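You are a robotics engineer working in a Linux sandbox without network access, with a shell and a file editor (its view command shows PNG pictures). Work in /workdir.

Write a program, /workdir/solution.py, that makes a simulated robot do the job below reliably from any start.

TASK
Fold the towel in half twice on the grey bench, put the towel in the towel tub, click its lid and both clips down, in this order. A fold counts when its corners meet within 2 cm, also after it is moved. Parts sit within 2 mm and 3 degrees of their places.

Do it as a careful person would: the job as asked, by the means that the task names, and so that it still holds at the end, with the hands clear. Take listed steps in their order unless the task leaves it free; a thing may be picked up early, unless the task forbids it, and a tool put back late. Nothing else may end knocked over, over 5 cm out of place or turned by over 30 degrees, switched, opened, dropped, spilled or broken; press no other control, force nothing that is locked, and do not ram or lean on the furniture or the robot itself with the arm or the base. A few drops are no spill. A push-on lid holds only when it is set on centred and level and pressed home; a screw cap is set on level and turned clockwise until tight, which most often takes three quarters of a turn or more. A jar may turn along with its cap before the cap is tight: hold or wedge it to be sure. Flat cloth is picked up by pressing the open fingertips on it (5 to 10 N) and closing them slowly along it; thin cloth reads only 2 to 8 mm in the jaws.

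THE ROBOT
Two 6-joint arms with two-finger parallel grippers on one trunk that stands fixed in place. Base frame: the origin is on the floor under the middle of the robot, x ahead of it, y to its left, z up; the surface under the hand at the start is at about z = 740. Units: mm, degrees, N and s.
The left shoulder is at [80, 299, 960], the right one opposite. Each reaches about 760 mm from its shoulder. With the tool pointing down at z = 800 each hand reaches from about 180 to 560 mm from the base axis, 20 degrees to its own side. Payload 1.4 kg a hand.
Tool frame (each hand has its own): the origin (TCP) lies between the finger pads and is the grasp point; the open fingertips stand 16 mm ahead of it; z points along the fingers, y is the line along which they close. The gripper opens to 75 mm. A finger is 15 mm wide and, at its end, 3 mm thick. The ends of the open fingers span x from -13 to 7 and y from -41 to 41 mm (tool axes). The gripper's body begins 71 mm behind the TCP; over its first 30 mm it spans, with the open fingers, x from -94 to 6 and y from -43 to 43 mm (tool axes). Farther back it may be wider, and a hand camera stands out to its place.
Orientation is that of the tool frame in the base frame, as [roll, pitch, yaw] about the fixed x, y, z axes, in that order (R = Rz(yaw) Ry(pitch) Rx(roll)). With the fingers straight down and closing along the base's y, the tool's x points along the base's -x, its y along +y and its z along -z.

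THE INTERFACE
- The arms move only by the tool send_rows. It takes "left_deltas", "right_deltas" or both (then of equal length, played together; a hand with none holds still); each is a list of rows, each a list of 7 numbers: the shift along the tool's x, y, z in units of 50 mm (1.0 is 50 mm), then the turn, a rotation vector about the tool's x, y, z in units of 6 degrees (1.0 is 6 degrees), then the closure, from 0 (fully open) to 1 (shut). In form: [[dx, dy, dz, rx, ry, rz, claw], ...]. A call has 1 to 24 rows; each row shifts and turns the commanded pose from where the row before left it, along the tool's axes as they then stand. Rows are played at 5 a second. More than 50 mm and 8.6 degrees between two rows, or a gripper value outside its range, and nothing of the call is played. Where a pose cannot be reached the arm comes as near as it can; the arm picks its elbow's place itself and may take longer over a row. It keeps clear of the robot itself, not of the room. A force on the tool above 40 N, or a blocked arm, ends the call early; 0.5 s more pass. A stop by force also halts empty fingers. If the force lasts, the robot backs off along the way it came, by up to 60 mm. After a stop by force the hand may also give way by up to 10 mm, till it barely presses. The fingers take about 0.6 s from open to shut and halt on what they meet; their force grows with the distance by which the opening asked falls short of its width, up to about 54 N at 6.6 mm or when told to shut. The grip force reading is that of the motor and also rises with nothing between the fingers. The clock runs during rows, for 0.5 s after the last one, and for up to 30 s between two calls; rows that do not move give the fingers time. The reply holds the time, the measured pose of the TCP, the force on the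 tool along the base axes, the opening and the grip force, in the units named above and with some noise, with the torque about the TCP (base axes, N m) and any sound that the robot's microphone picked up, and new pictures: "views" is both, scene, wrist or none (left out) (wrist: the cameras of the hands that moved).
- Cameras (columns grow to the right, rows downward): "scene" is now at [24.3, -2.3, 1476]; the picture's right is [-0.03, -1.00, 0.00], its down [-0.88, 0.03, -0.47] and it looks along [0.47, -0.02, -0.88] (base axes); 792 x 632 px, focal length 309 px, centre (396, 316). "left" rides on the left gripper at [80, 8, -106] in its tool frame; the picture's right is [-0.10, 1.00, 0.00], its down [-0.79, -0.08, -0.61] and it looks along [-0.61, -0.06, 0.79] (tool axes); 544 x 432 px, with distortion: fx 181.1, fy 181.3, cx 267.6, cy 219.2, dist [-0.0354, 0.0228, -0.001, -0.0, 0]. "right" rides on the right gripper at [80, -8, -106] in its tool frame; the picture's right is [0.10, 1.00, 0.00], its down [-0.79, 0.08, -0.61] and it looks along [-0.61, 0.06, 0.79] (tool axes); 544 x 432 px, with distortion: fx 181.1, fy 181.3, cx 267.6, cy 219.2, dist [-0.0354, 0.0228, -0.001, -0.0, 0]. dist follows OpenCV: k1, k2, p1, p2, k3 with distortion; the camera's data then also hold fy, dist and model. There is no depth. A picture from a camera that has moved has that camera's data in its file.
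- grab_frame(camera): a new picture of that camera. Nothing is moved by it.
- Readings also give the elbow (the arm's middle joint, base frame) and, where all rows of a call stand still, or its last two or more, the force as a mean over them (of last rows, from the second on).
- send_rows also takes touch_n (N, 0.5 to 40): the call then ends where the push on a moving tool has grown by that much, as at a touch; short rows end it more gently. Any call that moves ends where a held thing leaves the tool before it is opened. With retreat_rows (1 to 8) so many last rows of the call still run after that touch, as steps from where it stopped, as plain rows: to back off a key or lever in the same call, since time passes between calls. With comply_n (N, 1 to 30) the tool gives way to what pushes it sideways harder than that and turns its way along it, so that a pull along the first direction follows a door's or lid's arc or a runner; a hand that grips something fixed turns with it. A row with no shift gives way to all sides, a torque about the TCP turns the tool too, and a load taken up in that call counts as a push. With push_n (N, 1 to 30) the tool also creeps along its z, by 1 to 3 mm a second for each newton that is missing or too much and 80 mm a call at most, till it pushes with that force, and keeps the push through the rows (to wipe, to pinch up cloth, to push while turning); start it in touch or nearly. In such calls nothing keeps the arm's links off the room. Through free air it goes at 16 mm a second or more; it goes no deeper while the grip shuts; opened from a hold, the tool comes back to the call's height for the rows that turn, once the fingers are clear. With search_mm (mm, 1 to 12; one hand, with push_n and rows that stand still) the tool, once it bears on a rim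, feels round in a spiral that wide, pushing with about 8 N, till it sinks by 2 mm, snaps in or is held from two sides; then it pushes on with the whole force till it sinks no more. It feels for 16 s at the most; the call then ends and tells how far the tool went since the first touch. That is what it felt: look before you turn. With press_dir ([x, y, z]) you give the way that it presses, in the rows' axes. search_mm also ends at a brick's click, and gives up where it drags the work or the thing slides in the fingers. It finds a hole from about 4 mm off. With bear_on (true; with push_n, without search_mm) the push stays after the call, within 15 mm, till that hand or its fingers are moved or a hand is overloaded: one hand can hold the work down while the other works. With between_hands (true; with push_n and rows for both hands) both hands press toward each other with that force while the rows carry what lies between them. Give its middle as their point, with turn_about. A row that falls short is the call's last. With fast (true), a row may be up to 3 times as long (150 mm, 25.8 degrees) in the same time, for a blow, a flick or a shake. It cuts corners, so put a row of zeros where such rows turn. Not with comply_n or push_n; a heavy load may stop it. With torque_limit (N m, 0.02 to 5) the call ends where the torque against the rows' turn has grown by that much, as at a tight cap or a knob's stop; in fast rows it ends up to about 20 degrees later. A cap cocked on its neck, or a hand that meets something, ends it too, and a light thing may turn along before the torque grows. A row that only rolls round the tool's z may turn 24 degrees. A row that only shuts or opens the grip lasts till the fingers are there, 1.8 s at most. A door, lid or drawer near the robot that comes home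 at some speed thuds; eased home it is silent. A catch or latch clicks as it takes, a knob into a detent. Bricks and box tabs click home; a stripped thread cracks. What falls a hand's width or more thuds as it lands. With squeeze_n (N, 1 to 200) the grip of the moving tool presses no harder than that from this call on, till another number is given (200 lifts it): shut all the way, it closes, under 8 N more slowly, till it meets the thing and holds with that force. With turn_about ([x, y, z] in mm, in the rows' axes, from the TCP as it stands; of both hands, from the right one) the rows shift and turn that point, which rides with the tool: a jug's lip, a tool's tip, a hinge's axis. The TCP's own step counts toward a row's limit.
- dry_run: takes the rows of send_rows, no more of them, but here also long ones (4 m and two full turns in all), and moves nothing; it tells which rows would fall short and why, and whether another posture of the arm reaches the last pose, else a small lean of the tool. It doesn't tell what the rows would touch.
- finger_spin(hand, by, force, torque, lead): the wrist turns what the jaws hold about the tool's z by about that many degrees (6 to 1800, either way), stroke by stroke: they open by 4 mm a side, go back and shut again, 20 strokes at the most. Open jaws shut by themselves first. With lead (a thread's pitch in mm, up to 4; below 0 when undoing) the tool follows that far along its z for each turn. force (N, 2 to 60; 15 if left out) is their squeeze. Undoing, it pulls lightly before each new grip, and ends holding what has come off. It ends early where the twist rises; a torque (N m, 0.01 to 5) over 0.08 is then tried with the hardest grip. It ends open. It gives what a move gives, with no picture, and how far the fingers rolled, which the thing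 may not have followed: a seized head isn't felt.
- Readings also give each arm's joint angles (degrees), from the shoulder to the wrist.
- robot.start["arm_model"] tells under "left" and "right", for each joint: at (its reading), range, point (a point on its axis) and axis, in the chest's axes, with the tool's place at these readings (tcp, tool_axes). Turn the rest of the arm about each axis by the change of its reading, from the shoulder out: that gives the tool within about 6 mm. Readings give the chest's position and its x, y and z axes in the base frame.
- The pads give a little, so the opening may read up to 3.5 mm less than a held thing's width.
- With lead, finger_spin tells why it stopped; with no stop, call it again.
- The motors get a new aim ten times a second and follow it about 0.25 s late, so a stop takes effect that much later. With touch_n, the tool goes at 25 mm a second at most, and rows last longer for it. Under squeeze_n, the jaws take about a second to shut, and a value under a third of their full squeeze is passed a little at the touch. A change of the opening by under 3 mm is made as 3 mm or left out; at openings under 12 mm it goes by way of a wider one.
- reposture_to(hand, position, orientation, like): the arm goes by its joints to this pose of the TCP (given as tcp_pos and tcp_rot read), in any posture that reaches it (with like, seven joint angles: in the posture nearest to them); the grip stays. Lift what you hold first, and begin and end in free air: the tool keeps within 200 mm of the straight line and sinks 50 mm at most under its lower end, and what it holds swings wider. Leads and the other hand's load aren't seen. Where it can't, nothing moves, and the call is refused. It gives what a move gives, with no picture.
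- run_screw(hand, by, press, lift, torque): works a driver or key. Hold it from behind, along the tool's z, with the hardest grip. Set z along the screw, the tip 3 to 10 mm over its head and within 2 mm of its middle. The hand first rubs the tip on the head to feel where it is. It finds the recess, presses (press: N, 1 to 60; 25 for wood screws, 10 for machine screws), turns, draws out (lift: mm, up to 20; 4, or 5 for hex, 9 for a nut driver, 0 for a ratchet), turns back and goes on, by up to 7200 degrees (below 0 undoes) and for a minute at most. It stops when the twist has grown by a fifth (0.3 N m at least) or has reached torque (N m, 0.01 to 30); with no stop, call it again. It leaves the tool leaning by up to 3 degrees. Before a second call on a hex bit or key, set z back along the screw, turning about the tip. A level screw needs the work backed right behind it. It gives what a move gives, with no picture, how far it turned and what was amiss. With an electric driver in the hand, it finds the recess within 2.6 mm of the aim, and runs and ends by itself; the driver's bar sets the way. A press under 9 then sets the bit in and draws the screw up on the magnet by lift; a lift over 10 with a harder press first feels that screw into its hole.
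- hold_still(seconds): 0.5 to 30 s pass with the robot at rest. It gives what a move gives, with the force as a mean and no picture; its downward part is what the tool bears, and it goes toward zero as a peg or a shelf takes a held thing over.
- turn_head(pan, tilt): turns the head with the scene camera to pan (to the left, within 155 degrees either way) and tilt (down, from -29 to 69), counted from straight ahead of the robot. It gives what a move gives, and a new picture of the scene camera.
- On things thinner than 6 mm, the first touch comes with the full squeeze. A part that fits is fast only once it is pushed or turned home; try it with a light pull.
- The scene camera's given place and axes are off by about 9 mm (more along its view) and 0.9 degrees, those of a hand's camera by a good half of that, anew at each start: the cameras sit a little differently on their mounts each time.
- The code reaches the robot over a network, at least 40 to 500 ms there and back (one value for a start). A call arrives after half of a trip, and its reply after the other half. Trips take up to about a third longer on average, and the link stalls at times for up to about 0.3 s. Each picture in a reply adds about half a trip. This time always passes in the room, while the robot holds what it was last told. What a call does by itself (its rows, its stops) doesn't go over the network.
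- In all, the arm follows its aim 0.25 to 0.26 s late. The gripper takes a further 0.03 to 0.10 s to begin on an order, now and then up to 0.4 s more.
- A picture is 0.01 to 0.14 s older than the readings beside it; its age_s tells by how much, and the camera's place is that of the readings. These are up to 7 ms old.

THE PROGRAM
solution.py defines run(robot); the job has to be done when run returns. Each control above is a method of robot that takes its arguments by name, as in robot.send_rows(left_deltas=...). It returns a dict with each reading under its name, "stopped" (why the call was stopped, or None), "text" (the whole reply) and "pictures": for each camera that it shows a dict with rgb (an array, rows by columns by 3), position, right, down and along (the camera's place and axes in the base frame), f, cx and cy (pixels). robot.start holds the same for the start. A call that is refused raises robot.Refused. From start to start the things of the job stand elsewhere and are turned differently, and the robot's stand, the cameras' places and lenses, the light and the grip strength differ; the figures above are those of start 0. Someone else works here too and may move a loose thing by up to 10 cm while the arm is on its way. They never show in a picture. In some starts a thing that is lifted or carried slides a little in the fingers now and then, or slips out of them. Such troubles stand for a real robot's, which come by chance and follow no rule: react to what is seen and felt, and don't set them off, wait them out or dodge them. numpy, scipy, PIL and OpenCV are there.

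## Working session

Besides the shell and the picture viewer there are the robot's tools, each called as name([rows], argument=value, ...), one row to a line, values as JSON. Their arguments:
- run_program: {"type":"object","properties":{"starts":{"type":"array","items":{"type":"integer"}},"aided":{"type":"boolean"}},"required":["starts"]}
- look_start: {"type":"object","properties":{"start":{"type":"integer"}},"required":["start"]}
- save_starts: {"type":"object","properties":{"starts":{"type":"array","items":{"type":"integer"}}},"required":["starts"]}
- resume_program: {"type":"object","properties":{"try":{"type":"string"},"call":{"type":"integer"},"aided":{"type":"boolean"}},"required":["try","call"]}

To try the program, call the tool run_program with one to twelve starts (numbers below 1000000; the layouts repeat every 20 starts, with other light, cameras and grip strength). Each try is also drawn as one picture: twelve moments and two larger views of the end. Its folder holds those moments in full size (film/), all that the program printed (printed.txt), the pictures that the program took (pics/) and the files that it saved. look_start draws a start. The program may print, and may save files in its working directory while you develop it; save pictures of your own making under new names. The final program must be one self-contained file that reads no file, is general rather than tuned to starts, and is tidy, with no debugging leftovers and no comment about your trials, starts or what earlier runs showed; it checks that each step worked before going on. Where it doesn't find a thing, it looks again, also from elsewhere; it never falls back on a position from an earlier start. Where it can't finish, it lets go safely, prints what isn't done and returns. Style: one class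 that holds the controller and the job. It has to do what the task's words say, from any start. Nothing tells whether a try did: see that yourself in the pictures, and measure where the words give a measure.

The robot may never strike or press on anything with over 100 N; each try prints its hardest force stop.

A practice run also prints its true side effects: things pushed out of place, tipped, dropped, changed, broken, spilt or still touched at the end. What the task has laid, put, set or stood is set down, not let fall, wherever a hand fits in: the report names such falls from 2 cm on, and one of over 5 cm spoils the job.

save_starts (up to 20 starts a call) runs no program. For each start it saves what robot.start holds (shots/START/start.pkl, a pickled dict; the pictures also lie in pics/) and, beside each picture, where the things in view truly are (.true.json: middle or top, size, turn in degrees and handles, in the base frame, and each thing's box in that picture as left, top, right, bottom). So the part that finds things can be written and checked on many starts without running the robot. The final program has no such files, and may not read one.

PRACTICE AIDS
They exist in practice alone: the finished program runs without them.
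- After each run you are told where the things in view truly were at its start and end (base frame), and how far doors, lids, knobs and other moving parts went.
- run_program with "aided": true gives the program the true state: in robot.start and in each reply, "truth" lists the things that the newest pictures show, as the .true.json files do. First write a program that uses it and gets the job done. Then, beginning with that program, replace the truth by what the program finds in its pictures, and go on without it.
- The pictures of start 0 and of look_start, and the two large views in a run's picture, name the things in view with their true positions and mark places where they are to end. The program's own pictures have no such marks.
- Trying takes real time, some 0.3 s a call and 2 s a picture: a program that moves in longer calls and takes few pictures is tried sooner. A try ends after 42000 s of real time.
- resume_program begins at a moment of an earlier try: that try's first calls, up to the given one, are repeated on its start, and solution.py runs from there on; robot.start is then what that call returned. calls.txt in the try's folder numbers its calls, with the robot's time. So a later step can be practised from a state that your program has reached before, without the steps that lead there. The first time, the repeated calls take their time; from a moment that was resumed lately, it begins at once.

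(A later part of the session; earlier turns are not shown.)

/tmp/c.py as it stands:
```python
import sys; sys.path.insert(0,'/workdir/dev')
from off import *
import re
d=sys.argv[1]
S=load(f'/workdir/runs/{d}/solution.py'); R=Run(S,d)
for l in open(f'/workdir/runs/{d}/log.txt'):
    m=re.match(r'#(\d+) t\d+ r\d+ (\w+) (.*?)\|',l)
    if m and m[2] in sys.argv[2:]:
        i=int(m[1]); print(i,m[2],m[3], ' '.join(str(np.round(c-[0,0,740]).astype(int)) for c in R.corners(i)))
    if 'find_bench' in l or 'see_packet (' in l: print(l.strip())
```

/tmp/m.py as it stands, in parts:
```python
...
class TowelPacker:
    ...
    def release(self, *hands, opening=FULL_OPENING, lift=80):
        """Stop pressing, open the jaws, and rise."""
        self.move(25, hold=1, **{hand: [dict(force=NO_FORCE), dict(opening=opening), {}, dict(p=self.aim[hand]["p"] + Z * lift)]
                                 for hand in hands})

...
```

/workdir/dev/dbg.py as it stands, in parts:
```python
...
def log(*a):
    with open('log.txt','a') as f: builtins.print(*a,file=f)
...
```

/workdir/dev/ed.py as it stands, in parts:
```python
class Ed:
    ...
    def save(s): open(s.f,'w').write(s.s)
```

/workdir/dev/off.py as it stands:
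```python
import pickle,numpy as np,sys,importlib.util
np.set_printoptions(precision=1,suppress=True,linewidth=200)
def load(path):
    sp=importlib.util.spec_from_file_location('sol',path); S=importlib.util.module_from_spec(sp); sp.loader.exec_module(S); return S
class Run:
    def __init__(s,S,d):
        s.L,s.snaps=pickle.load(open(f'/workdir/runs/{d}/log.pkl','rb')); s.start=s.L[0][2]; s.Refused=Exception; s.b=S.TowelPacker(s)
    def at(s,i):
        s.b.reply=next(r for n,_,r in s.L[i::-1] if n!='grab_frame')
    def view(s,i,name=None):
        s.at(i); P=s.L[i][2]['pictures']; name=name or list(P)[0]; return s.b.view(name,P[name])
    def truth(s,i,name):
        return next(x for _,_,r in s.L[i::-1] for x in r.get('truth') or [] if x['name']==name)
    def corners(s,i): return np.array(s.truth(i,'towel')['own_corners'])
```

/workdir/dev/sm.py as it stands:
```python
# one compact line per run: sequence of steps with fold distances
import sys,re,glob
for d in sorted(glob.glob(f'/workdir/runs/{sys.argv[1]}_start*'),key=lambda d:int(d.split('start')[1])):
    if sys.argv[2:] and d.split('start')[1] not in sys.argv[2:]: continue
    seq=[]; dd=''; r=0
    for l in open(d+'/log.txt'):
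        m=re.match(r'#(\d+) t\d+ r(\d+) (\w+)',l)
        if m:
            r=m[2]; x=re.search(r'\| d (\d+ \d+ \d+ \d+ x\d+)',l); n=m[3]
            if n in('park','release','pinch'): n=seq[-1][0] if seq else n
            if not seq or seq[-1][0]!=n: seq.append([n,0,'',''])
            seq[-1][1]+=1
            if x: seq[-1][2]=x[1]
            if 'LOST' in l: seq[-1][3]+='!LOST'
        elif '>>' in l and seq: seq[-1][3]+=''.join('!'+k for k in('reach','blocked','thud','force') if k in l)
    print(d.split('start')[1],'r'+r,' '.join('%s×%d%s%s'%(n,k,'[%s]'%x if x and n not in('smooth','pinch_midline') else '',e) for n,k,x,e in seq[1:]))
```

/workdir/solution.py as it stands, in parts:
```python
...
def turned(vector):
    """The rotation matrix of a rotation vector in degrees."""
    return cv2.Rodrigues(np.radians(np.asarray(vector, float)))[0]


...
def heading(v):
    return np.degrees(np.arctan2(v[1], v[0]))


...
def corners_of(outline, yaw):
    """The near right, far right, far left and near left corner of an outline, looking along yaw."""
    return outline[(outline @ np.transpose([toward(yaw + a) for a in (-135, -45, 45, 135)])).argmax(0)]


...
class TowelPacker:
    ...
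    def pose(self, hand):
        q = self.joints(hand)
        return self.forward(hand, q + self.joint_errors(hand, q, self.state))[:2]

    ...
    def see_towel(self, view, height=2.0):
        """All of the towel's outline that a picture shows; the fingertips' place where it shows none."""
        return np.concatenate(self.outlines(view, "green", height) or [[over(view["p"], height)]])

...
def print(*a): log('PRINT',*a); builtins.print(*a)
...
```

run_program(starts=[1,3,4,5,6,8,9,10,11,14], aided=true)

```text
start 1: the program ran to its end; ended at 202 s after 101 calls; force stops 0; side effects: none; picture: runs/015_start1/film.png
truly, at the start (base frame, mm): towel middle [389.0, -105.0, 742.0], its own corners [[247.0, -282.0, 743.0], [527.0, -281.0, 741.0], [538.0, 70.0, 741.0], [243.0, 71.0, 741.0]], 95% lying open; grey bench top [469.0, 350.0, 740.0], turned -90.0 degrees; towel tub top [600.0, 241.0, 744.0], turned -95.0 degrees; towel tub middle [600.0, 241.0, 769.0], turned -95.0 degrees; blue tub lid middle [337.0, 254.0, 758.0], turned -92.0 degrees; right tub clip middle [333.0, 121.0, 754.0], turned to 99.9 degrees (shut 0.0, open 100.0); left tub clip middle [340.0, 386.0, 754.0], turned to 99.9 degrees (shut 0.0, open 100.0); crumpled t-shirt middle [372.0, 545.0, 770.0], its own corners (two of the hem, then the upper outer ends) [[295.0, 565.0, 742.0], [361.0, 516.0, 744.0], [360.0, 459.0, 741.0], [317.0, 634.0, 741.0]], the middle of its top edge [471.0, 520.0, 749.0], 18% lying open
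truly, at the end (base frame, mm): towel middle [386.0, -35.0, 747.0], its own corners [[316.0, -122.0, 749.0], [320.0, -123.0, 745.0], [331.0, -124.0, 751.0], [328.0, -129.0, 749.0]], 27% lying open; grey bench top [469.0, 350.0, 740.0], turned -90.0 degrees; towel tub top [381.0, -45.0, 744.0], turned -89.0 degrees; towel tub middle [381.0, -45.0, 769.0], turned -89.0 degrees; blue tub lid middle [337.0, 254.0, 758.0], turned -92.0 degrees; crumpled t-shirt middle [372.0, 545.0, 770.0], its own corners (two of the hem, then the upper outer ends) [[295.0, 565.0, 742.0], [361.0, 516.0, 744.0], [360.0, 459.0, 741.0], [317.0, 634.0, 741.0]], the middle of its top edge [471.0, 520.0, 749.0], 18% lying open; left tub clip middle [340.0, 386.0, 754.0], turned to 99.9 degrees (shut 0.0, open 100.0); folded orange t-shirt middle [372.0, 835.0, 771.0], turned -89.0 degrees; folded orange t-shirt middle [381.0, 828.0, 750.0], turned -91.0 degrees
truly, parts that move: right tub clip turns from 0 (shut) to 100 (open) degrees: 99.9 at the start, 99.9 to 99.9 on the way, 99.9 at the end; left tub clip turns from 0 (shut) to 100 (open) degrees: 99.9 at the start, 99.9 to 99.9 on the way, 99.9 at the end
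Stopped: enough. Not done: click the lid on, click both clips down, slide the tub back.

start 3: the program ran to its end; ended at 100 s after 45 calls; force stops 0; side effects: none; picture: runs/015_start3/film.png
truly, at the start (base frame, mm): towel middle [463.0, -212.0, 742.0], its own corners [[319.0, -388.0, 743.0], [600.0, -389.0, 741.0], [613.0, -38.0, 741.0], [318.0, -35.0, 741.0]], 95% lying open; grey bench top [519.0, 250.0, 740.0], turned -90.0 degrees; towel tub top [652.0, 154.0, 744.0], turned 69.0 degrees; towel tub middle [652.0, 154.0, 769.0], turned 69.0 degrees; blue tub lid middle [389.0, 155.0, 758.0], turned -90.0 degrees; right tub clip middle [389.0, 22.0, 754.0], turned to 99.9 degrees (shut 0.0, open 100.0); left tub clip middle [389.0, 288.0, 754.0], turned to 99.9 degrees (shut 0.0, open 100.0); crumpled t-shirt middle [422.0, 445.0, 770.0], its own corners (two of the hem, then the upper outer ends) [[345.0, 465.0, 742.0], [411.0, 416.0, 744.0], [410.0, 359.0, 741.0], [367.0, 534.0, 741.0]], the middle of its top edge [521.0, 420.0, 749.0], 18% lying open
truly, at the end (base frame, mm): towel middle [396.0, -208.0, 741.0], its own corners [[219.0, -357.0, 740.0], [510.0, -405.0, 741.0], [564.0, -55.0, 741.0], [289.0, -7.0, 741.0]], 98% lying open; towel tub top [652.0, 154.0, 744.0], turned 69.0 degrees; towel tub middle [652.0, 154.0, 769.0], turned 69.0 degrees; blue tub lid middle [389.0, 155.0, 758.0], turned -90.0 degrees; right tub clip middle [389.0, 22.0, 754.0], turned to 99.9 degrees (shut 0.0, open 100.0); left tub clip middle [389.0, 288.0, 754.0], turned to 99.9 degrees (shut 0.0, open 100.0); picking board middle [439.0, -205.0, 374.0], turned -90.0 degrees
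truly, parts that move: right tub clip turns from 0 (shut) to 100 (open) degrees: 99.9 at the start, 99.9 to 99.9 on the way, 99.9 at the end; left tub clip turns from 0 (shut) to 100 (open) degrees: 99.9 at the start, 99.9 to 99.9 on the way, 99.9 at the end
Stopped: the left hand cannot reach [ 578. -165.  791.]. Not done: fold the towel once, fold it again, put it in the tub, click the lid on, click both clips down, slide the tub back.

start 4: the program ran to its end; ended at 148 s after 75 calls; force stops 0; side effects: none; picture: runs/015_start4/film.png
truly, at the start (base frame, mm): towel middle [389.0, -155.0, 742.0], its own corners [[247.0, -332.0, 743.0], [527.0, -331.0, 741.0], [538.0, 20.0, 741.0], [243.0, 21.0, 741.0]], 95% lying open; grey bench top [469.0, 300.0, 740.0], turned -90.0 degrees; towel tub top [599.0, 161.0, 744.0], turned 96.0 degrees; towel tub middle [599.0, 161.0, 769.0], turned 96.0 degrees; blue tub lid middle [336.0, 170.0, 758.0], turned -86.0 degrees; crumpled t-shirt middle [372.0, 495.0, 770.0], its own corners (two of the hem, then the upper outer ends) [[295.0, 515.0, 742.0], [361.0, 466.0, 744.0], [360.0, 409.0, 741.0], [317.0, 584.0, 741.0]], the middle of its top edge [471.0, 470.0, 749.0], 18% lying open; right tub clip middle [345.0, 38.0, 754.0], turned to 99.9 degrees (shut 0.0, open 100.0); left tub clip middle [328.0, 303.0, 754.0], turned to 99.9 degrees (shut 0.0, open 100.0); folded orange t-shirt middle [372.0, 785.0, 771.0], turned -89.0 degrees; folded orange t-shirt middle [381.0, 778.0, 750.0], turned -91.0 degrees
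truly, at the end (base frame, mm): towel middle [378.0, -118.0, 747.0], its own corners [[311.0, -209.0, 751.0], [316.0, -209.0, 745.0], [322.0, -205.0, 752.0], [318.0, -209.0, 751.0]], 27% lying open; grey bench top [469.0, 300.0, 740.0], turned -90.0 degrees; towel tub top [377.0, -124.0, 744.0], turned 91.0 degrees; towel tub middle [377.0, -124.0, 769.0], turned 91.0 degrees; blue tub lid middle [336.0, 170.0, 758.0], turned -86.0 degrees; crumpled t-shirt middle [372.0, 495.0, 770.0], its own corners (two of the hem, then the upper outer ends) [[295.0, 515.0, 742.0], [361.0, 466.0, 744.0], [360.0, 409.0, 741.0], [317.0, 584.0, 741.0]], the middle of its top edge [471.0, 470.0, 749.0], 18% lying open; folded orange t-shirt middle [372.0, 785.0, 771.0], turned -89.0 degrees; left tub clip middle [328.0, 303.0, 754.0], turned to 99.9 degrees (shut 0.0, open 100.0); folded orange t-shirt middle [381.0, 778.0, 750.0], turned -91.0 degrees
truly, parts that move: right tub clip turns from 0 (shut) to 100 (open) degrees: 99.9 at the start, 99.9 to 99.9 on the way, 99.9 at the end; left tub clip turns from 0 (shut) to 100 (open) degrees: 99.9 at the start, 99.9 to 99.9 on the way, 99.9 at the end
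Stopped: enough. Not done: click the lid on, click both clips down, slide the tub back.

start 5: the program ran to its end; ended at 192 s after 76 calls; force stops 0; side effects: none; picture: runs/015_start5/film.png
truly, at the start (base frame, mm): towel middle [407.0, -41.0, 742.0], its own corners [[253.0, -208.0, 743.0], [532.0, -227.0, 741.0], [568.0, 123.0, 741.0], [273.0, 145.0, 741.0]], 94% lying open; grey bench top [519.0, 400.0, 740.0], turned -90.0 degrees; towel tub top [672.0, 378.0, 744.0], turned -8.0 degrees; towel tub middle [672.0, 378.0, 769.0], turned -8.0 degrees; blue tub lid middle [380.0, 329.0, 758.0], turned -95.0 degrees; left tub clip middle [391.0, 461.0, 754.0], turned to 99.9 degrees (shut 0.0, open 100.0); right tub clip middle [369.0, 197.0, 754.0], turned to 99.9 degrees (shut 0.0, open 100.0); crumpled t-shirt middle [422.0, 595.0, 770.0], its own corners (two of the hem, then the upper outer ends) [[345.0, 615.0, 742.0], [411.0, 566.0, 744.0], [410.0, 509.0, 741.0], [367.0, 684.0, 741.0]], the middle of its top edge [521.0, 570.0, 749.0], 18% lying open
truly, at the end (base frame, mm): towel middle [393.0, -29.0, 749.0], its own corners [[314.0, -91.0, 748.0], [317.0, -82.0, 751.0], [296.0, -88.0, 745.0], [292.0, -87.0, 747.0]], 27% lying open; grey bench top [519.0, 400.0, 740.0], turned -90.0 degrees; towel tub top [386.0, -30.0, 744.0], turned 0.0 degrees; towel tub middle [386.0, -30.0, 769.0], turned 0.0 degrees; blue tub lid middle [380.0, 329.0, 758.0], turned -95.0 degrees; crumpled t-shirt middle [422.0, 595.0, 770.0], its own corners (two of the hem, then the upper outer ends) [[345.0, 615.0, 742.0], [411.0, 566.0, 744.0], [410.0, 509.0, 741.0], [367.0, 684.0, 741.0]], the middle of its top edge [521.0, 570.0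, 749.0], 18% lying open; left tub clip middle [391.0, 461.0, 754.0], turned to 99.9 degrees (shut 0.0, open 100.0); folded orange t-shirt middle [422.0, 885.0, 771.0], turned -89.0 degrees; folded orange t-shirt middle [431.0, 878.0, 750.0], turned -91.0 degrees; right tub clip middle [369.0, 197.0, 754.0], turned to 99.9 degrees (shut 0.0, open 100.0)
truly, parts that move: left tub clip turns from 0 (shut) to 100 (open) degrees: 99.9 at the start, 99.9 to 99.9 on the way, 99.9 at the end; right tub clip turns from 0 (shut) to 100 (open) degrees: 99.9 at the start, 99.9 to 99.9 on the way, 99.9 at the end
Stopped: enough. Not done: click the lid on, click both clips down, slide the tub back.

start 6: the program ran to its end; ended at 199 s after 85 calls; force stops 0; side effects: none; picture: runs/015_start6/film.png
truly, at the start (base frame, mm): towel middle [389.0, -155.0, 742.0], its own corners [[247.0, -332.0, 743.0], [527.0, -331.0, 741.0], [538.0, 20.0, 741.0], [243.0, 21.0, 741.0]], 95% lying open; grey bench top [469.0, 300.0, 740.0], turned -90.0 degrees; towel tub top [614.0, 160.0, 744.0], turned 168.0 degrees; towel tub middle [614.0, 160.0, 769.0], turned 168.0 degrees; blue tub lid middle [332.0, 173.0, 758.0], turned -92.0 degrees; right tub clip middle [327.0, 40.0, 754.0], turned to 99.9 degrees (shut 0.0, open 100.0); left tub clip middle [337.0, 305.0, 754.0], turned to 99.9 degrees (shut 0.0, open 100.0); crumpled t-shirt middle [372.0, 495.0, 770.0], its own corners (two of the hem, then the upper outer ends) [[295.0, 515.0, 742.0], [361.0, 466.0, 744.0], [360.0, 409.0, 741.0], [317.0, 584.0, 741.0]], the middle of its top edge [471.0, 470.0, 749.0], 18% lying open
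truly, at the end (base frame, mm): towel middle [387.0, -103.0, 748.0], its own corners [[308.0, -171.0, 748.0], [309.0, -166.0, 753.0], [295.0, -166.0, 745.0], [294.0, -167.0, 747.0]], 27% lying open; grey bench top [469.0, 300.0, 740.0], turned -90.0 degrees; towel tub top [383.0, -104.0, 744.0], turned -180.0 degrees; towel tub middle [383.0, -104.0, 769.0], turned -180.0 degrees; blue tub lid middle [332.0, 173.0, 758.0], turned -92.0 degrees; crumpled t-shirt middle [372.0, 495.0, 770.0], its own corners (two of the hem, then the upper outer ends) [[295.0, 515.0, 742.0], [361.0, 466.0, 744.0], [360.0, 409.0, 741.0], [317.0, 584.0, 741.0]], the middle of its top edge [471.0, 470.0, 749.0], 18% lying open; folded orange t-shirt middle [372.0, 785.0, 771.0], turned -89.0 degrees; folded orange t-shirt middle [381.0, 778.0, 750.0], turned -91.0 degrees; left tub clip middle [337.0, 305.0, 754.0], turned to 99.9 degrees (shut 0.0, open 100.0)
truly, parts that move: right tub clip turns from 0 (shut) to 100 (open) degrees: 99.9 at the start, 99.9 to 99.9 on the way, 99.9 at the end; left tub clip turns from 0 (shut) to 100 (open) degrees: 99.9 at the start, 99.9 to 99.9 on the way, 99.9 at the end
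Stopped: enough. Not done: click the lid on, click both clips down, slide the tub back.

start 8: the program ran to its end; ended at 171 s after 82 calls; force stops 0; side effects: none; picture: runs/015_start8/film.png
truly, at the start (base frame, mm): towel middle [413.0, -111.0, 742.0], its own corners [[268.0, -286.0, 743.0], [549.0, -289.0, 741.0], [564.0, 62.0, 741.0], [269.0, 67.0, 741.0]], 94% lying open; grey bench top [469.0, 300.0, 740.0], turned -90.0 degrees; towel tub top [602.0, 266.0, 744.0], turned -3.0 degrees; towel tub middle [602.0, 266.0, 769.0], turned -3.0 degrees; blue tub lid middle [335.0, 210.0, 758.0], turned -97.0 degrees; crumpled t-shirt middle [372.0, 495.0, 770.0], its own corners (two of the hem, then the upper outer ends) [[295.0, 515.0, 742.0], [361.0, 466.0, 744.0], [360.0, 409.0, 741.0], [317.0, 584.0, 741.0]], the middle of its top edge [471.0, 470.0, 749.0], 18% lying open; right tub clip middle [319.0, 79.0, 754.0], turned to 99.9 degrees (shut 0.0, open 100.0); left tub clip middle [351.0, 342.0, 754.0], turned to 99.9 degrees (shut 0.0, open 100.0); folded orange t-shirt middle [372.0, 785.0, 771.0], turned -89.0 degrees; folded orange t-shirt middle [381.0, 778.0, 750.0], turned -91.0 degrees
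truly, at the end (base frame, mm): towel middle [382.0, -66.0, 750.0], its own corners [[313.0, -139.0, 755.0], [319.0, -135.0, 757.0], [289.0, -122.0, 745.0], [293.0, -129.0, 749.0]], 26% lying open; grey bench top [469.0, 300.0, 740.0], turned -90.0 degrees; towel tub top [378.0, -69.0, 744.0], turned 1.0 degrees; towel tub middle [378.0, -69.0, 769.0], turned 1.0 degrees; blue tub lid middle [335.0, 210.0, 758.0], turned -97.0 degrees; crumpled t-shirt middle [372.0, 495.0, 770.0], its own corners (two of the hem, then the upper outer ends) [[295.0, 515.0, 742.0], [361.0, 466.0, 744.0], [360.0, 409.0, 741.0], [317.0, 584.0, 741.0]], the middle of its top edge [471.0, 470.0, 749.0], 18% lying open; left tub clip middle [351.0, 342.0, 754.0], turned to 99.9 degrees (shut 0.0, open 100.0); folded orange t-shirt middle [372.0, 785.0, 771.0], turned -89.0 degrees; folded orange t-shirt middle [381.0, 778.0, 750.0], turned -91.0 degrees
truly, parts that move: right tub clip turns from 0 (shut) to 100 (open) degrees: 99.9 at the start, 99.9 to 99.9 on the way, 99.9 at the end; left tub clip turns from 0 (shut) to 100 (open) degrees: 99.9 at the start, 99.9 to 99.9 on the way, 99.9 at the end
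Stopped: enough. Not done: click the lid on, click both clips down, slide the tub back.

start 9: the program ran to its end; ended at 152 s after 63 calls; force stops 0; side effects: none; picture: runs/015_start9/film.png
truly, at the start (base frame, mm): towel middle [477.0, -39.0, 742.0], its own corners [[327.0, -210.0, 743.0], [607.0, -221.0, 741.0], [634.0, 129.0, 741.0], [339.0, 143.0, 741.0]], 94% lying open; grey bench top [519.0, 400.0, 740.0], turned -90.0 degrees; towel tub top [657.0, 331.0, 744.0], turned -100.0 degrees; towel tub middle [657.0, 331.0, 769.0], turned -100.0 degrees; blue tub lid middle [384.0, 353.0, 758.0], turned -88.0 degrees; right tub clip middle [388.0, 221.0, 754.0], turned to 99.9 degrees (shut 0.0, open 100.0); left tub clip middle [380.0, 486.0, 754.0], turned to 99.9 degrees (shut 0.0, open 100.0); crumpled t-shirt middle [422.0, 595.0, 770.0], its own corners (two of the hem, then the upper outer ends) [[345.0, 615.0, 742.0], [411.0, 566.0, 744.0], [410.0, 509.0, 741.0], [367.0, 684.0, 741.0]], the middle of its top edge [521.0, 570.0, 749.0], 18% lying open
truly, at the end (base frame, mm): towel middle [463.0, -37.0, 741.0], its own corners [[307.0, -206.0, 744.0], [600.0, -219.0, 741.0], [616.0, 136.0, 741.0], [331.0, 147.0, 741.0]], 98% lying open; grey bench top [519.0, 400.0, 740.0], turned -90.0 degrees; towel tub top [657.0, 331.0, 744.0], turned -100.0 degrees; towel tub middle [657.0, 331.0, 769.0], turned -100.0 degrees; blue tub lid middle [384.0, 353.0, 758.0], turned -88.0 degrees; left tub clip middle [380.0, 486.0, 754.0], turned to 99.9 degrees (shut 0.0, open 100.0); crumpled t-shirt middle [422.0, 595.0, 770.0], its own corners (two of the hem, then the upper outer ends) [[345.0, 615.0, 742.0], [411.0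, 566.0, 744.0], [410.0, 509.0, 741.0], [367.0, 684.0, 741.0]], the middle of its top edge [521.0, 570.0, 749.0], 18% lying open; right tub clip middle [388.0, 221.0, 754.0], turned to 99.9 degrees (shut 0.0, open 100.0); folded orange t-shirt middle [422.0, 885.0, 771.0], turned -89.0 degrees; folded orange t-shirt middle [431.0, 878.0, 750.0], turned -91.0 degrees
truly, parts that move: right tub clip turns from 0 (shut) to 100 (open) degrees: 99.9 at the start, 99.9 to 99.9 on the way, 99.9 at the end; left tub clip turns from 0 (shut) to 100 (open) degrees: 99.9 at the start, 99.9 to 99.9 on the way, 99.9 at the end
Stopped: cannot pinch up the middle of the towel. Not done: fold the towel once, fold it again, put it in the tub, click the lid on, click both clips down, slide the tub back.

start 10: the program ran to its end; ended at 229 s after 121 calls; force stops 0; side effects: none; picture: runs/015_start10/film.png
truly, at the start (base frame, mm): towel middle [401.0, -167.0, 742.0], its own corners [[258.0, -343.0, 743.0], [539.0, -343.0, 741.0], [550.0, 8.0, 741.0], [255.0, 10.0, 741.0]], 93% lying open; grey bench top [469.0, 300.0, 740.0], turned -90.0 degrees; towel tub top [584.0, 193.0, 744.0], turned 93.0 degrees; towel tub middle [584.0, 193.0, 769.0], turned 93.0 degrees; blue tub lid middle [340.0, 162.0, 758.0], turned -87.0 degrees; right tub clip middle [347.0, 30.0, 754.0], turned to 99.9 degrees (shut 0.0, open 100.0); left tub clip middle [334.0, 294.0, 754.0], turned to 99.9 degrees (shut 0.0, open 100.0); crumpled t-shirt middle [372.0, 495.0, 770.0], its own corners (two of the hem, then the upper outer ends) [[295.0, 515.0, 742.0], [361.0, 466.0, 744.0], [360.0, 409.0, 741.0], [317.0, 584.0, 741.0]], the middle of its top edge [471.0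, 470.0, 749.0], 18% lying open
truly, at the end (base frame, mm): towel middle [384.0, -150.0, 748.0], its own corners [[325.0, -232.0, 747.0], [332.0, -233.0, 745.0], [331.0, -243.0, 764.0], [330.0, -244.0, 762.0]], 27% lying open; grey bench top [469.0, 300.0, 740.0], turned -90.0 degrees; towel tub top [388.0, -133.0, 744.0], turned 92.0 degrees; towel tub middle [388.0, -133.0, 769.0], turned 92.0 degrees; blue tub lid middle [340.0, 162.0, 758.0], turned -87.0 degrees; crumpled t-shirt middle [372.0, 495.0, 770.0], its own corners (two of the hem, then the upper outer ends) [[295.0, 515.0, 742.0], [361.0, 466.0, 744.0], [360.0, 409.0, 741.0], [317.0, 584.0, 741.0]], the middle of its top edge [471.0, 470.0, 749.0], 18% lying open; folded orange t-shirt middle [372.0, 785.0, 771.0], turned -89.0 degrees; folded orange t-shirt middle [381.0, 778.0, 750.0], turned -91.0 degrees; left tub clip middle [334.0, 294.0, 754.0], turned to 99.9 degrees (shut 0.0, open 100.0)
truly, parts that move: right tub clip turns from 0 (shut) to 100 (open) degrees: 99.9 at the start, 99.9 to 99.9 on the way, 99.9 at the end; left tub clip turns from 0 (shut) to 100 (open) degrees: 99.9 at the start, 99.9 to 99.9 on the way, 99.9 at the end
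Stopped: enough. Not done: click the lid on, click both clips down, slide the tub back.

start 11: the program ran to its end; ended at 151 s after 70 calls; force stops 0; side effects: none; picture: runs/015_start11/film.png
truly, at the start (base frame, mm): towel middle [461.0, -158.0, 742.0], its own corners [[324.0, -340.0, 743.0], [605.0, -330.0, 741.0], [604.0, 22.0, 741.0], [309.0, 13.0, 741.0]], 94% lying open; grey bench top [519.0, 300.0, 740.0], turned -90.0 degrees; towel tub top [653.0, 190.0, 744.0], turned -9.0 degrees; towel tub middle [653.0, 190.0, 769.0], turned -9.0 degrees; blue tub lid middle [387.0, 178.0, 758.0], turned -91.0 degrees; crumpled t-shirt middle [422.0, 495.0, 770.0], its own corners (two of the hem, then the upper outer ends) [[345.0, 515.0, 742.0], [411.0, 466.0, 744.0], [410.0, 409.0, 741.0], [367.0, 584.0, 741.0]], the middle of its top edge [521.0, 470.0, 749.0], 18% lying open; right tub clip middle [384.0, 46.0, 754.0], turned to 99.9 degrees (shut 0.0, open 100.0); left tub clip middle [389.0, 311.0, 754.0], turned to 99.9 degrees (shut 0.0, open 100.0); folded orange t-shirt middle [422.0, 785.0, 771.0], turned -89.0 degrees; folded orange t-shirt middle [431.0, 778.0, 750.0], turned -91.0 degrees
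truly, at the end (base frame, mm): towel middle [402.0, -91.0, 747.0], its own corners [[315.0, -160.0, 747.0], [321.0, -154.0, 750.0], [310.0, -153.0, 745.0], [309.0, -157.0, 747.0]], 26% lying open; grey bench top [519.0, 300.0, 740.0], turned -90.0 degrees; towel tub top [395.0, -95.0, 744.0], turned 0.0 degrees; towel tub middle [395.0, -95.0, 769.0], turned 0.0 degrees; blue tub lid middle [387.0, 178.0, 758.0], turned -91.0 degrees; crumpled t-shirt middle [422.0, 495.0, 770.0], its own corners (two of the hem, then the upper outer ends) [[345.0, 515.0, 742.0], [411.0, 466.0, 744.0], [410.0, 409.0, 741.0], [367.0, 584.0, 741.0]], the middle of its top edge [521.0, 470.0, 749.0], 18% lying open; left tub clip middle [389.0, 311.0, 754.0], turned to 99.9 degrees (shut 0.0, open 100.0); folded orange t-shirt middle [422.0, 785.0, 771.0], turned -89.0 degrees; folded orange t-shirt middle [431.0, 778.0, 750.0], turned -91.0 degrees
truly, parts that move: right tub clip turns from 0 (shut) to 100 (open) degrees: 99.9 at the start, 99.9 to 99.9 on the way, 99.9 at the end; left tub clip turns from 0 (shut) to 100 (open) degrees: 99.9 at the start, 99.9 to 99.9 on the way, 99.9 at the end
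Stopped: enough. Not done: click the lid on, click both clips down, slide the tub back.

start 14: the program ran to its end; ended at 102 s after 60 calls; force stops 0; side effects: none; picture: runs/015_start14/film.png
truly, at the start (base frame, mm): towel middle [414.0, -149.0, 742.0], its own corners [[266.0, -321.0, 743.0], [546.0, -330.0, 741.0], [569.0, 21.0, 741.0], [274.0, 32.0, 741.0]], 94% lying open; grey bench top [519.0, 300.0, 740.0], turned -90.0 degrees; towel tub top [643.0, 203.0, 744.0], turned -171.0 degrees; towel tub middle [643.0, 203.0, 769.0], turned -171.0 degrees; blue tub lid middle [380.0, 209.0, 758.0], turned -91.0 degrees; right tub clip middle [378.0, 76.0, 754.0], turned to 99.9 degrees (shut 0.0, open 100.0); left tub clip middle [383.0, 341.0, 754.0], turned to 99.9 degrees (shut 0.0, open 100.0); crumpled t-shirt middle [422.0, 495.0, 770.0], its own corners (two of the hem, then the upper outer ends) [[345.0, 515.0, 742.0], [411.0, 466.0, 744.0], [410.0, 409.0, 741.0], [367.0, 584.0, 741.0]], the middle of its top edge [521.0, 470.0, 749.0], 18% lying open
truly, at the end (base frame, mm): towel middle [408.0, -215.0, 746.0], its own corners [[332.0, -305.0, 745.0], [337.0, -296.0, 741.0], [369.0, -296.0, 761.0], [342.0, -308.0, 744.0]], 27% lying open; grey bench top [519.0, 300.0, 740.0], turned -90.0 degrees; towel tub top [643.0, 203.0, 744.0], turned -171.0 degrees; towel tub middle [643.0, 203.0, 769.0], turned -171.0 degrees; blue tub lid middle [380.0, 209.0, 758.0], turned -91.0 degrees; left tub clip middle [383.0, 341.0, 754.0], turned to 99.9 degrees (shut 0.0, open 100.0); crumpled t-shirt middle [422.0, 495.0, 770.0], its own corners (two of the hem, then the upper outer ends) [[345.0, 515.0, 742.0], [411.0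, 466.0, 744.0], [410.0, 409.0, 741.0], [367.0, 584.0, 741.0]], the middle of its top edge [521.0, 470.0, 749.0], 18% lying open; right tub clip middle [378.0, 76.0, 754.0], turned to 99.9 degrees (shut 0.0, open 100.0)
truly, parts that move: right tub clip turns from 0 (shut) to 100 (open) degrees: 99.9 at the start, 99.9 to 99.9 on the way, 99.9 at the end; left tub clip turns from 0 (shut) to 100 (open) degrees: 99.9 at the start, 99.9 to 99.9 on the way, 99.9 at the end
Stopped: the corners of the towel do not meet. Not done: fold it again, put it in the tub, click the lid on, click both clips down, slide the tub back.
```

```bash
cd /workdir/dev; cp /tmp/c.py c.py; python3 sm.py 015 | sed 's/pinch_midline/pm/g; s/smooth/sm/g'; cat > pl.sh <<'E'
cd /workdir/runs; b=$1; shift; for s in $@; do echo == $s; awk '/first_fold  l\([23].*15[0-9]\)/{exit} /towel_end|pinch  |release/{print}' ${b}_start$s/log.txt | sed 's/c0(.*top/top/; s/    towel_end//; s/ 741)/)/; s/t[0-9]* r[0-9]* pinch//; s/t[0-9]* r[0-9]* release.*|/REL/; s/ e[0-9]* o/ o/g' | tr '\n' ' ' | sed 's/#/\n#/g' | grep -v "o[34][0-9]\." ; echo; done
E
sh pl.sh 015 3 9 10 1
```

```text
1 r1550 pm×1 sm×2 pm×3 first_fold×3[296 269 355 357 x458] pm×1 sm×2 pm×3 first_fold×3[295 277 357 356 x458] pm×1 sm×2 pm×3 first_fold×3[5 6 357 356 x357] second_fold×1 fold_strip×6[5 8 19 18 x19] see_packet×1 slide_packet×2[5 8 19 18 x19] see_packet×2 take_tub×2 take_packet×4[6 11 20 22 x22] fetch_tub×3[6 12 20 22 x22] lay_packet×4[5 6 13 12 x15]
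3 r730 pm×1 sm×2 pm×4 first_fold×3[294 278 356 354 x458] pm×1 sm×2!reach!reach!reach pm×4 first_fold×3[294 279 356 354 x458] pm×1
4 r1332 pm×1 sm×2 pm×3 first_fold×3[7 5 357 357 x359] second_fold×1 fold_strip×6[7 7 9 11 x11] see_packet×1 slide_packet×2[7 7 8 11 x11] see_packet×2 take_tub×5 take_packet×4[10 7 13 21 x18] fetch_tub×3[9 7 10 17 x14] lay_packet×4[7 5 7 10 x11]
5 r1631 pm×1 sm×2 pm×3 first_fold×3[9 7 356 358 x359] second_fold×1 fold_strip×6[9 18 11 18 x16] see_packet×1 slide_packet×2[9 12 11 12 x14] see_packet×1 slide_packet×2[9 11 11 13 x15] see_packet×2 take_tub×2 take_packet×4[9 9 14 17 x18] fetch_tub×3[10 8 14 17 x17] lay_packet×4[9 4 22 22 x25]
6 r1585 pm×1 sm×2 pm×3 first_fold×3[296 276 356 357 x457] pm×1 sm×2 pm×3 first_fold×3[6 7 357 358 x359] second_fold×1 fold_strip×6[5 8 6 8 x9] see_packet×1 slide_packet×2[6 8 5 11 x10] see_packet×2 take_tub×2 take_packet×4[6 7 16 24 x22] fetch_tub×3[6 6 14 20 x18] lay_packet×4[7 2 14 16 x16]
8 r1502 pm×1 sm×2 pm×3 first_fold×3[7 6 358 358 x362] second_fold×1 fold_strip×6[7 7 14 14 x15] see_packet×1 slide_packet×2[7 7 15 13 x15] see_packet×1 slide_packet×2[6 6 14 13 x15] see_packet×1 slide_packet×2[7 7 14 14 x15] see_packet×2 take_tub×2 take_packet×4[6 10 17 23 x24] fetch_tub×3[6 10 17 22 x24] lay_packet×4[7 9 23 34 x31]
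9 r1181 pm×1 sm×2 pm×3 first_fold×3[289 294 357 353 x461] pm×3 first_fold×3[294 284 357 354 x460] pm×3 first_fold×3[295 285 353 355 x461] pm×3 first_fold×3[294 273 354 354 x458] pm×1 sm×2 pm×3 first_fold×3[293 285 353 355 x460]
10 r1944 pm×1 sm×2 pm×3 first_fold×3[293 293 356 354 x461] pm×3 first_fold×3[295 286 356 354 x461] pm×3 first_fold×3[9 6 356 357 x357] second_fold×1 fold_strip×6[9 28 35 25 x31] see_packet×1 slide_packet×2[9 33 34 23 x29] see_packet×1 slide_packet×2[9 21 34 22 x30] see_packet×2 take_tub×2 take_packet×16[8 44 34 26 x28] fetch_tub×3 lay_packet×4[7 2 19 21 x21]
11 r1396 pm×1 sm×2 pm×3 first_fold×3[8 8 357 356 x361] second_fold×1 fold_strip×6[8 12 5 12 x15] see_packet×1 slide_packet×2[7 10 5 10 x12] see_packet×2 take_tub×2 take_packet×4[7 10 13 19 x21] fetch_tub×3[7 10 14 20 x22] lay_packet×4[9 4 6 12 x12]
14 r1058 pm×1 sm×2 pm×3 first_fold×3[13 35 356 358 x371] second_fold×1 fold_strip×18[11 34 10 37 x41] see_packet×1
== 3
 (left ((470 -28.3) 292))  (right ((470 -385) 280))  (left ((449 -44) 299))  (right ((437 -390) 297))  (left ((450 -47) 299))  (right ((436 -392) 296)) 
#15   l(454 -76 3.4) o2.1 r(436 -351 2.5) o2.1 | d 264 233 358 357 x441 top 758  (left ((454 -39) 245)) 
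#18 REL d 294 278 356 354 x458 top 754  (left ((459 -39) 283))  (right ((425 -392) 295))  (left ((421 -27.3) 291))  (right ((386 -380) 299))  (left ((424 -34) 294))  (right ((386 -379) 299)) 
#36   l(419 -55 -0.47) o0.0 r(388 -340 2.3) o2.1 | d 257 289 357 357 x453 top 757  (left ((417 -30) 281)) 
#39 REL d 294 279 356 354 x458 top 755  (left ((429 -29.8) 287))  (right ((372 -379) 299)) 

== 9
 (left ((493 149) 293))  (right ((482 -209) 280))  (left ((474 141) 299))  (right ((454 -211) 298)) 
#12   l(477 111 0.70) o0.0 r(456 -170 3.8) o2.0 | d 257 293 357 357 x453 top 757  (left ((464 139) 287)) 
#15 REL d 289 294 357 353 x461 top 749  (left ((483 141) 297))  (right ((463 -213) 291)) 
#22   l(486 110 0.97) o2.0 r(466 -173 3.7) o1.8 | d 263 264 357 358 x445 top 759  (left ((479 143) 265)) 
#25 REL d 294 284 357 354 x460 top 754  (left ((490 145) 289))  (right ((475 -213) 295)) 
#32   l(492 113 1.1) o2.0 r(477 -172 3.6) o2.0 | d 265 241 355 358 x443 top 759  (left ((493 144) 249)) 
#35 REL d 295 285 353 355 x461 top 752  (left ((498 145) 289))  (right ((488 -215) 295)) 
#42   l(500 112 1.1) o2.2 r(490 -175 3.6) o1.8 | d 266 248 356 359 x443 top 757  (left ((494 148) 251)) 
#45 REL d 294 273 354 354 x458 top 758  (left ((506 144) 281))  (right ((483 -214) 295))  (left ((475 153) 292))  (right ((456 -206) 297)) 
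#57   l(476 121 1.6) o2.2 r(458 -167 3.3) o2.0 | d 263 243 357 357 x444 top 764  (left ((474 156) 250)) 
#60 REL d 293 285 353 355 x460 top 750 

== 10
 (left ((409 10.1) 294))  (right ((399 -345) 278))  (left ((424 6.0) 302))  (right ((428 -355) 294)) 
#12   l(426 -23.7 3.6) o2.0 r(428 -313 0.95) o2.0 | d 264 263 356 359 x446 top 761  (left ((415 6.1) 269)) 
#15 REL d 293 293 356 354 x461 top 746  (left ((423 3.2) 295))  (right ((440 -352) 293)) 
#22   l(425 -28.3 3.0) o2.2 r(438 -310 1.5) o1.8 | d 266 241 357 356 x438 top 756  (left ((416 7.5) 248)) 
#25 REL d 295 286 356 354 x461 top 751  (left ((426 3.8) 290))  (right ((453 -353) 293)) 
#32   l(429 -27.1 2.8) o1.8 r(450 -312 1.3) o1.8 | d 263 261 357 357 x444 top 758  (left ((428 4.3) 263))  (right ((453 -353) 259)) 

== 1
 (left ((393 74) 294))  (right ((393 -283) 277))  (left ((405 71) 300))  (right ((424 -291) 297)) 
#12   l(408 41 2.0) o2.2 r(424 -250 2.0) o1.9 | d 264 232 357 359 x443 top 760  (left ((404 73) 247)) 
#15 REL d 296 269 355 357 x458 top 761  (left ((401 68) 283))  (right ((418 -288) 294))  (left ((432 70) 294))  (right ((445 -282) 297)) 
#27   l(434 38 1.4) o2.2 r(444 -241 2.4) o1.9 | d 265 241 357 356 x437 top 766  (left ((427 79) 248)) 
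#30 REL d 295 277 357 356 x458 top 759  (left ((435 78) 285))  (right ((458 -280) 295))  (left ((467 84) 290))  (right ((484 -274) 298)) 
#42   l(469 53 1.2) o1.9 r(482 -233 2.6) o1.9 | d 262 257 357 357 x443 top 763  (left ((468 86) 261))  (right ((484 -272) 262)) 
```

```bash
cd /workdir/dev; cat > pm.py <<'E'
# montage by call index: pm.py cols crop(l,t,r,b|-) scale run:idx[,idx..] ...   idx may be "name+k": k-th picture after ...
import sys,pickle,numpy as np
from PIL import Image,ImageDraw
cols=int(sys.argv[1]); crop=None if sys.argv[2]=='-' else tuple(map(int,sys.argv[2].split(','))); sc=float(sys.argv[3]); ims=[]
for a in sys.argv[4:]:
    r,ix=a.split(':'); b,s=r.split('/'); L=pickle.load(open(f'/workdir/runs/{b}_start{s}/log.pkl','rb'))[0]
    for i in map(int,ix.split(',')):
        while not L[i][2].get('pictures'): i+=1
        n,p=list(L[i][2]['pictures'].items())[0]; im=Image.fromarray(np.uint8(p['rgb']))
        if n=='scene': im=im.crop((210,170,560,448)).resize((544,432),Image.BICUBIC)
        if crop: im=im.crop(crop) if n!='scene' else im.resize((crop[2]-crop[0],crop[3]-crop[1]))
        im=im.resize((int(im.width*sc),int(im.height*sc)),Image.BICUBIC); ImageDraw.Draw(im).text((3,3),f'{s} #{i} {n}',fill='red'); ims.append(im)
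w,h=ims[0].size; W=Image.new('RGB',(w*cols,h*((len(ims)+cols-1)//cols)))
for i,im in enumerate(ims): W.paste(im,(i%cols*w,i//cols*h))
W.save('/workdir/pics/z.png')
E
python3 pm.py 4 80,90,470,290 1 015/1:9,13,18,28 015/3:16,37 015/9:13,23,33,43,58 015/10:13,23,33,34 015/14:13; sh pl.sh 015 14 6 4 5 8 11
```

```text
== 14
 (left ((427 27.9) 294))  (right ((409 -327) 278))  (left ((445 24.4) 301))  (right ((440 -332) 296)) 
#12   l(446 -5.2 2.8) o2.1 r(442 -290 2.9) o2.0 | d 264 249 358 359 x442 top 762  (left ((441 28.2) 255))  (right ((442 -330) 262)) 

== 6
 (left ((397 20.7) 292))  (right ((393 -336) 277))  (left ((415 15.6) 298))  (right ((423 -343) 297)) 
#12   l(415 -14.8 0.39) o2.1 r(423 -300 2.9) o2.1 | d 265 246 358 359 x441 top 761  (left ((406 18.6) 249)) 
#15 REL d 296 276 356 357 x457 top 755  (left ((423 15.9) 280))  (right ((414 -343) 295))  (left ((454 18.7) 294))  (right ((440 -336) 298)) 
#27   l(455 -12.2 0.92) o2.1 r(442 -297 3.2) o2.1 | d 262 259 358 357 x444 top 757  (left ((457 21.1) 258))  (right ((441 -335) 265)) 

== 4
 (left ((403 19.9) 292))  (right ((396 -338) 277))  (left ((423 18.2) 298))  (right ((426 -342) 296)) 
#12   l(420 -12.3 0.89) o2.0 r(426 -301 3.1) o2.0 | d 262 263 356 359 x445 top 758  (left ((419 21.6) 264))  (right ((427 -341) 263)) 

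== 5
 (left ((424 135) 292))  (right ((393 -222) 277))  (left ((440 128) 298))  (right ((421 -230) 295)) 
#12   l(436 100 0.64) o2.2 r(425 -188 2.4) o1.9 | d 262 260 358 359 x444 top 764  (left ((437 131) 263))  (right ((423 -230) 261)) 

== 8
 (left ((422 66) 292))  (right ((413 -291) 279))  (left ((436 62) 300))  (right ((441 -301) 298)) 
#12   l(434 33 1.3) o2.2 r(442 -260 3.4) o2.2 | d 263 262 357 358 x445 top 765  (left ((432 61) 266))  (right ((443 -301) 265)) 

== 11
 (left ((462 24.7) 291))  (right ((475 -332) 280))  (left ((438 10.3) 297))  (right ((443 -338) 296)) 
#12   l(437 -19.2 -0.10) o1.8 r(444 -297 3.7) o2.0 | d 262 261 358 357 x446 top 759  (left ((437 15.0) 260))  (right ((444 -339) 264)) 
```

View /workdir/pics/z.png

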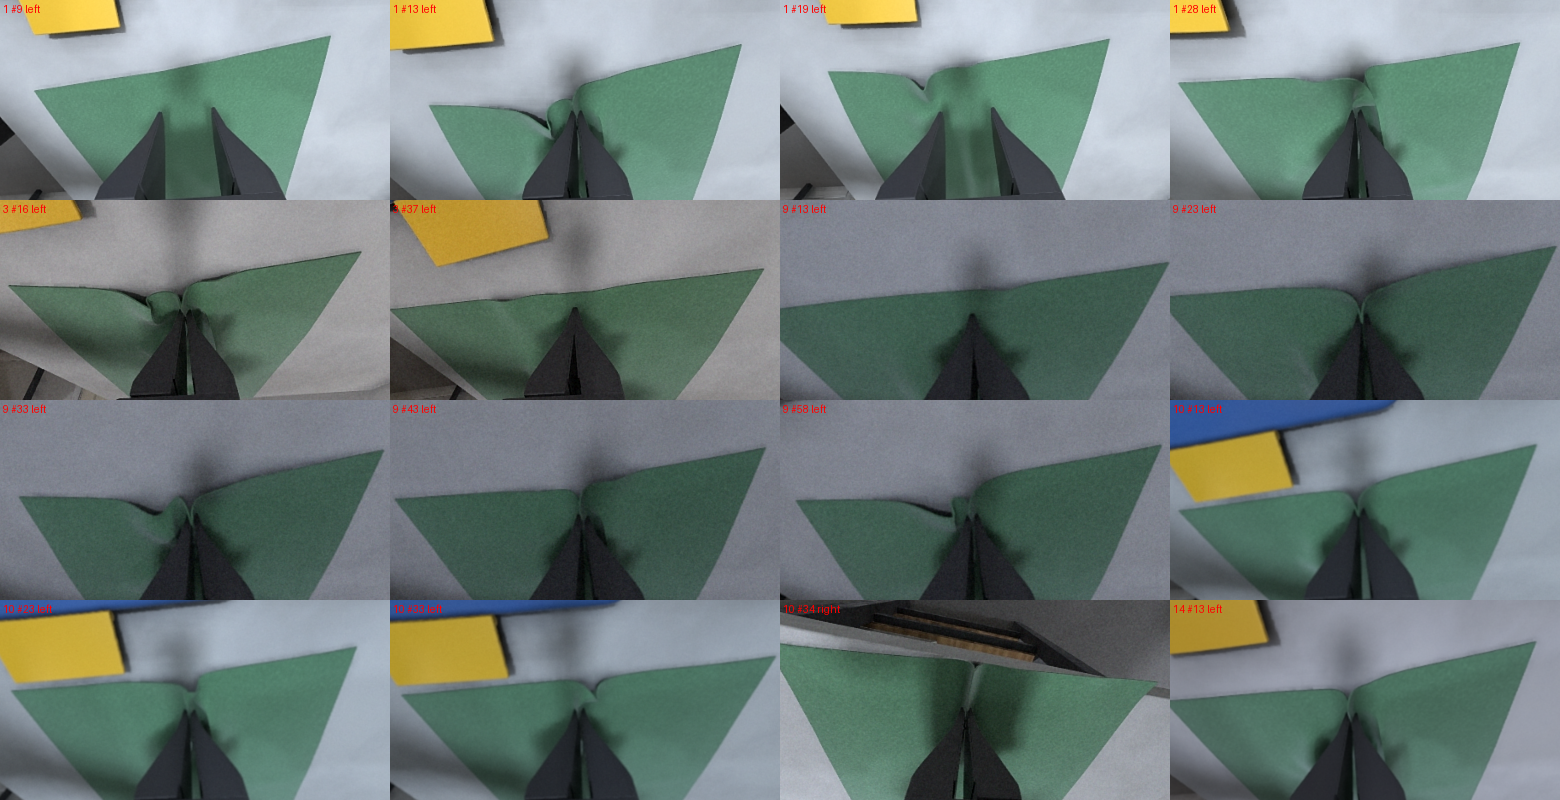

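```bash
cd /workdir/dev; cat > d1.py <<'E'
from off import *
import re,glob
for d in sorted(glob.glob('/workdir/runs/01[35]_start*')):
    d=d.split('/')[-1]; S=load(f'/workdir/runs/{d}/solution.py'); R=Run(S,d); b=R.b
    for l in open(f'/workdir/runs/{d}/log.txt'):
        m=re.match(r'#(\d+) t\d+ r\d+ pinch  l.* o[0-9]\.\d \|',l)
        if not m: continue
        i=int(m[1]); b.__dict__.update(pickle.loads(R.snaps[i])); R.at(i); c=R.corners(i); out=[]
        yaw=S.heading(b.pose('left')[0]-b.pose('right')[0])-90
        for k,h in enumerate(S.HANDS):
            tr=np.linalg.norm(c[3]-c[2]) if k==0 else np.linalg.norm(c[0]-c[1])
            if not R.L[i+1+k][2].get('pictures'): out.append('%.0f -'%tr); continue
            v=R.view(i+1+k); C=S.corners_of(b.see_towel(v),yaw); C=C[[3,2]] if k==0 else C[:2]
            q=(C-b.pose(h)[0])@S.turned(S.Z*yaw); r=np.linalg.norm(q[:,:2],axis=1)
            out.append('%.0f seen %.0f r %.0f %.0f y %.0f %.0f'%(tr,np.linalg.norm(C[0]-C[1]),*r,*np.abs(q[:,1])))
        print(d[1:].replace('_start','/'),i,' | '.join(out))
E
python3 d1.py; python3 c.py 015_start14 first_fold;  python3 pm.py 4 80,50,470,290 1 015/14:18,19,24,27 015/10:46,48,50,52,54,56,58,60
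```

```text
13/0 12 264 seen 258 r 133 132 y 29 30 | 262 seen 261 r 139 136 y 43 42
13/1 12 251 seen 248 r 136 121 y 27 39 | 265 -
13/1 21 236 seen 231 r 131 112 y 35 40 | 266 -
13/1 35 234 seen 229 r 131 110 y 35 39 | 266 -
13/1 49 256 seen 250 r 130 130 y 36 33 | 262 seen 264 r 138 136 y 35 39
13/12 12 261 seen 258 r 133 131 y 24 33 | 263 seen 259 r 137 134 y 43 35
13/15 12 262 seen 252 r 128 133 y 34 31 | 237 seen 236 r 141 115 y 49 46
13/15 27 264 seen 254 r 128 133 y 31 30 | 238 seen 239 r 138 120 y 51 47
13/15 42 260 seen 254 r 130 133 y 32 39 | 262 seen 262 r 138 137 y 47 37
13/17 12 257 seen 251 r 123 130 y 5 34 | 263 seen 262 r 138 134 y 39 32
13/18 12 259 seen 255 r 130 134 y 31 38 | 264 seen 264 r 141 137 y 49 38
13/2 12 260 seen 250 r 130 128 y 30 36 | 261 seen 260 r 138 134 y 42 39
13/7 12 248 seen 247 r 132 118 y 15 27 | 264 -
13/7 26 260 seen 258 r 128 130 y 3 0 | 262 seen 262 r 137 136 y 37 38
15/1 12 233 seen 229 r 117 120 y 27 37 | 265 -
15/1 27 241 seen 235 r 132 119 y 40 45 | 265 -
15/1 42 257 seen 252 r 130 131 y 36 34 | 262 seen 264 r 138 136 y 38 40
15/10 12 264 seen 261 r 145 123 y 21 37 | 265 -
15/10 22 241 seen 237 r 132 116 y 32 41 | 266 -
15/10 32 261 seen 257 r 132 133 y 32 32 | 263 seen 261 r 138 135 y 39 40
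15/11 12 261 seen 250 r 130 131 y 34 39 | 262 seen 264 r 140 137 y 44 42
15/14 12 249 seen 244 r 134 121 y 31 39 | 264 seen 264 r 138 136 y 40 34
15/3 15 233 seen 226 r 121 120 y 40 44 | 264 -
15/3 36 290 seen 274 r 144 134 y 21 25 | 257 -
15/4 12 263 seen 254 r 131 132 y 30 38 | 262 seen 264 r 138 137 y 41 38
15/5 12 260 seen 252 r 130 129 y 26 34 | 262 seen 260 r 138 135 y 44 41
15/6 12 246 seen 237 r 131 115 y 31 37 | 265 -
15/6 27 259 seen 251 r 125 132 y 21 35 | 262 seen 264 r 140 136 y 38 39
15/8 12 262 seen 256 r 133 129 y 22 32 | 263 seen 266 r 140 137 y 43 35
15/9 12 293 seen 282 r 159 128 y 17 35 | 257 -
15/9 22 264 seen 255 r 142 124 y 32 42 | 263 -
15/9 32 241 seen 234 r 122 123 y 31 39 | 265 -
15/9 42 248 seen 239 r 131 118 y 31 41 | 266 -
15/9 57 243 seen 237 r 126 122 y 30 41 | 263 -
find_bench_end ((439 -352 740) -1.0)
15 first_fold  l(299 -21.7 151) e5 o2.1 r(297 -304 154) e2 o2.0  [ 307 -346   18] [ 313 -337   17] [299  19  32] [280  -3  11]
16 first_fold  l(473 -23.9 11.9) e4 o2.1 r(468 -307 10.7) e3 o2.0  [ 336 -351    5] [ 339 -338    1] [361  20   1] [328   5   1]
17 first_fold  l(502 -22.9 54) e6 o30.2 r(497 -308 57) e3 o29.9  [ 335 -350    5] [ 338 -337    1] [360  21   1] [328   6   1]
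```

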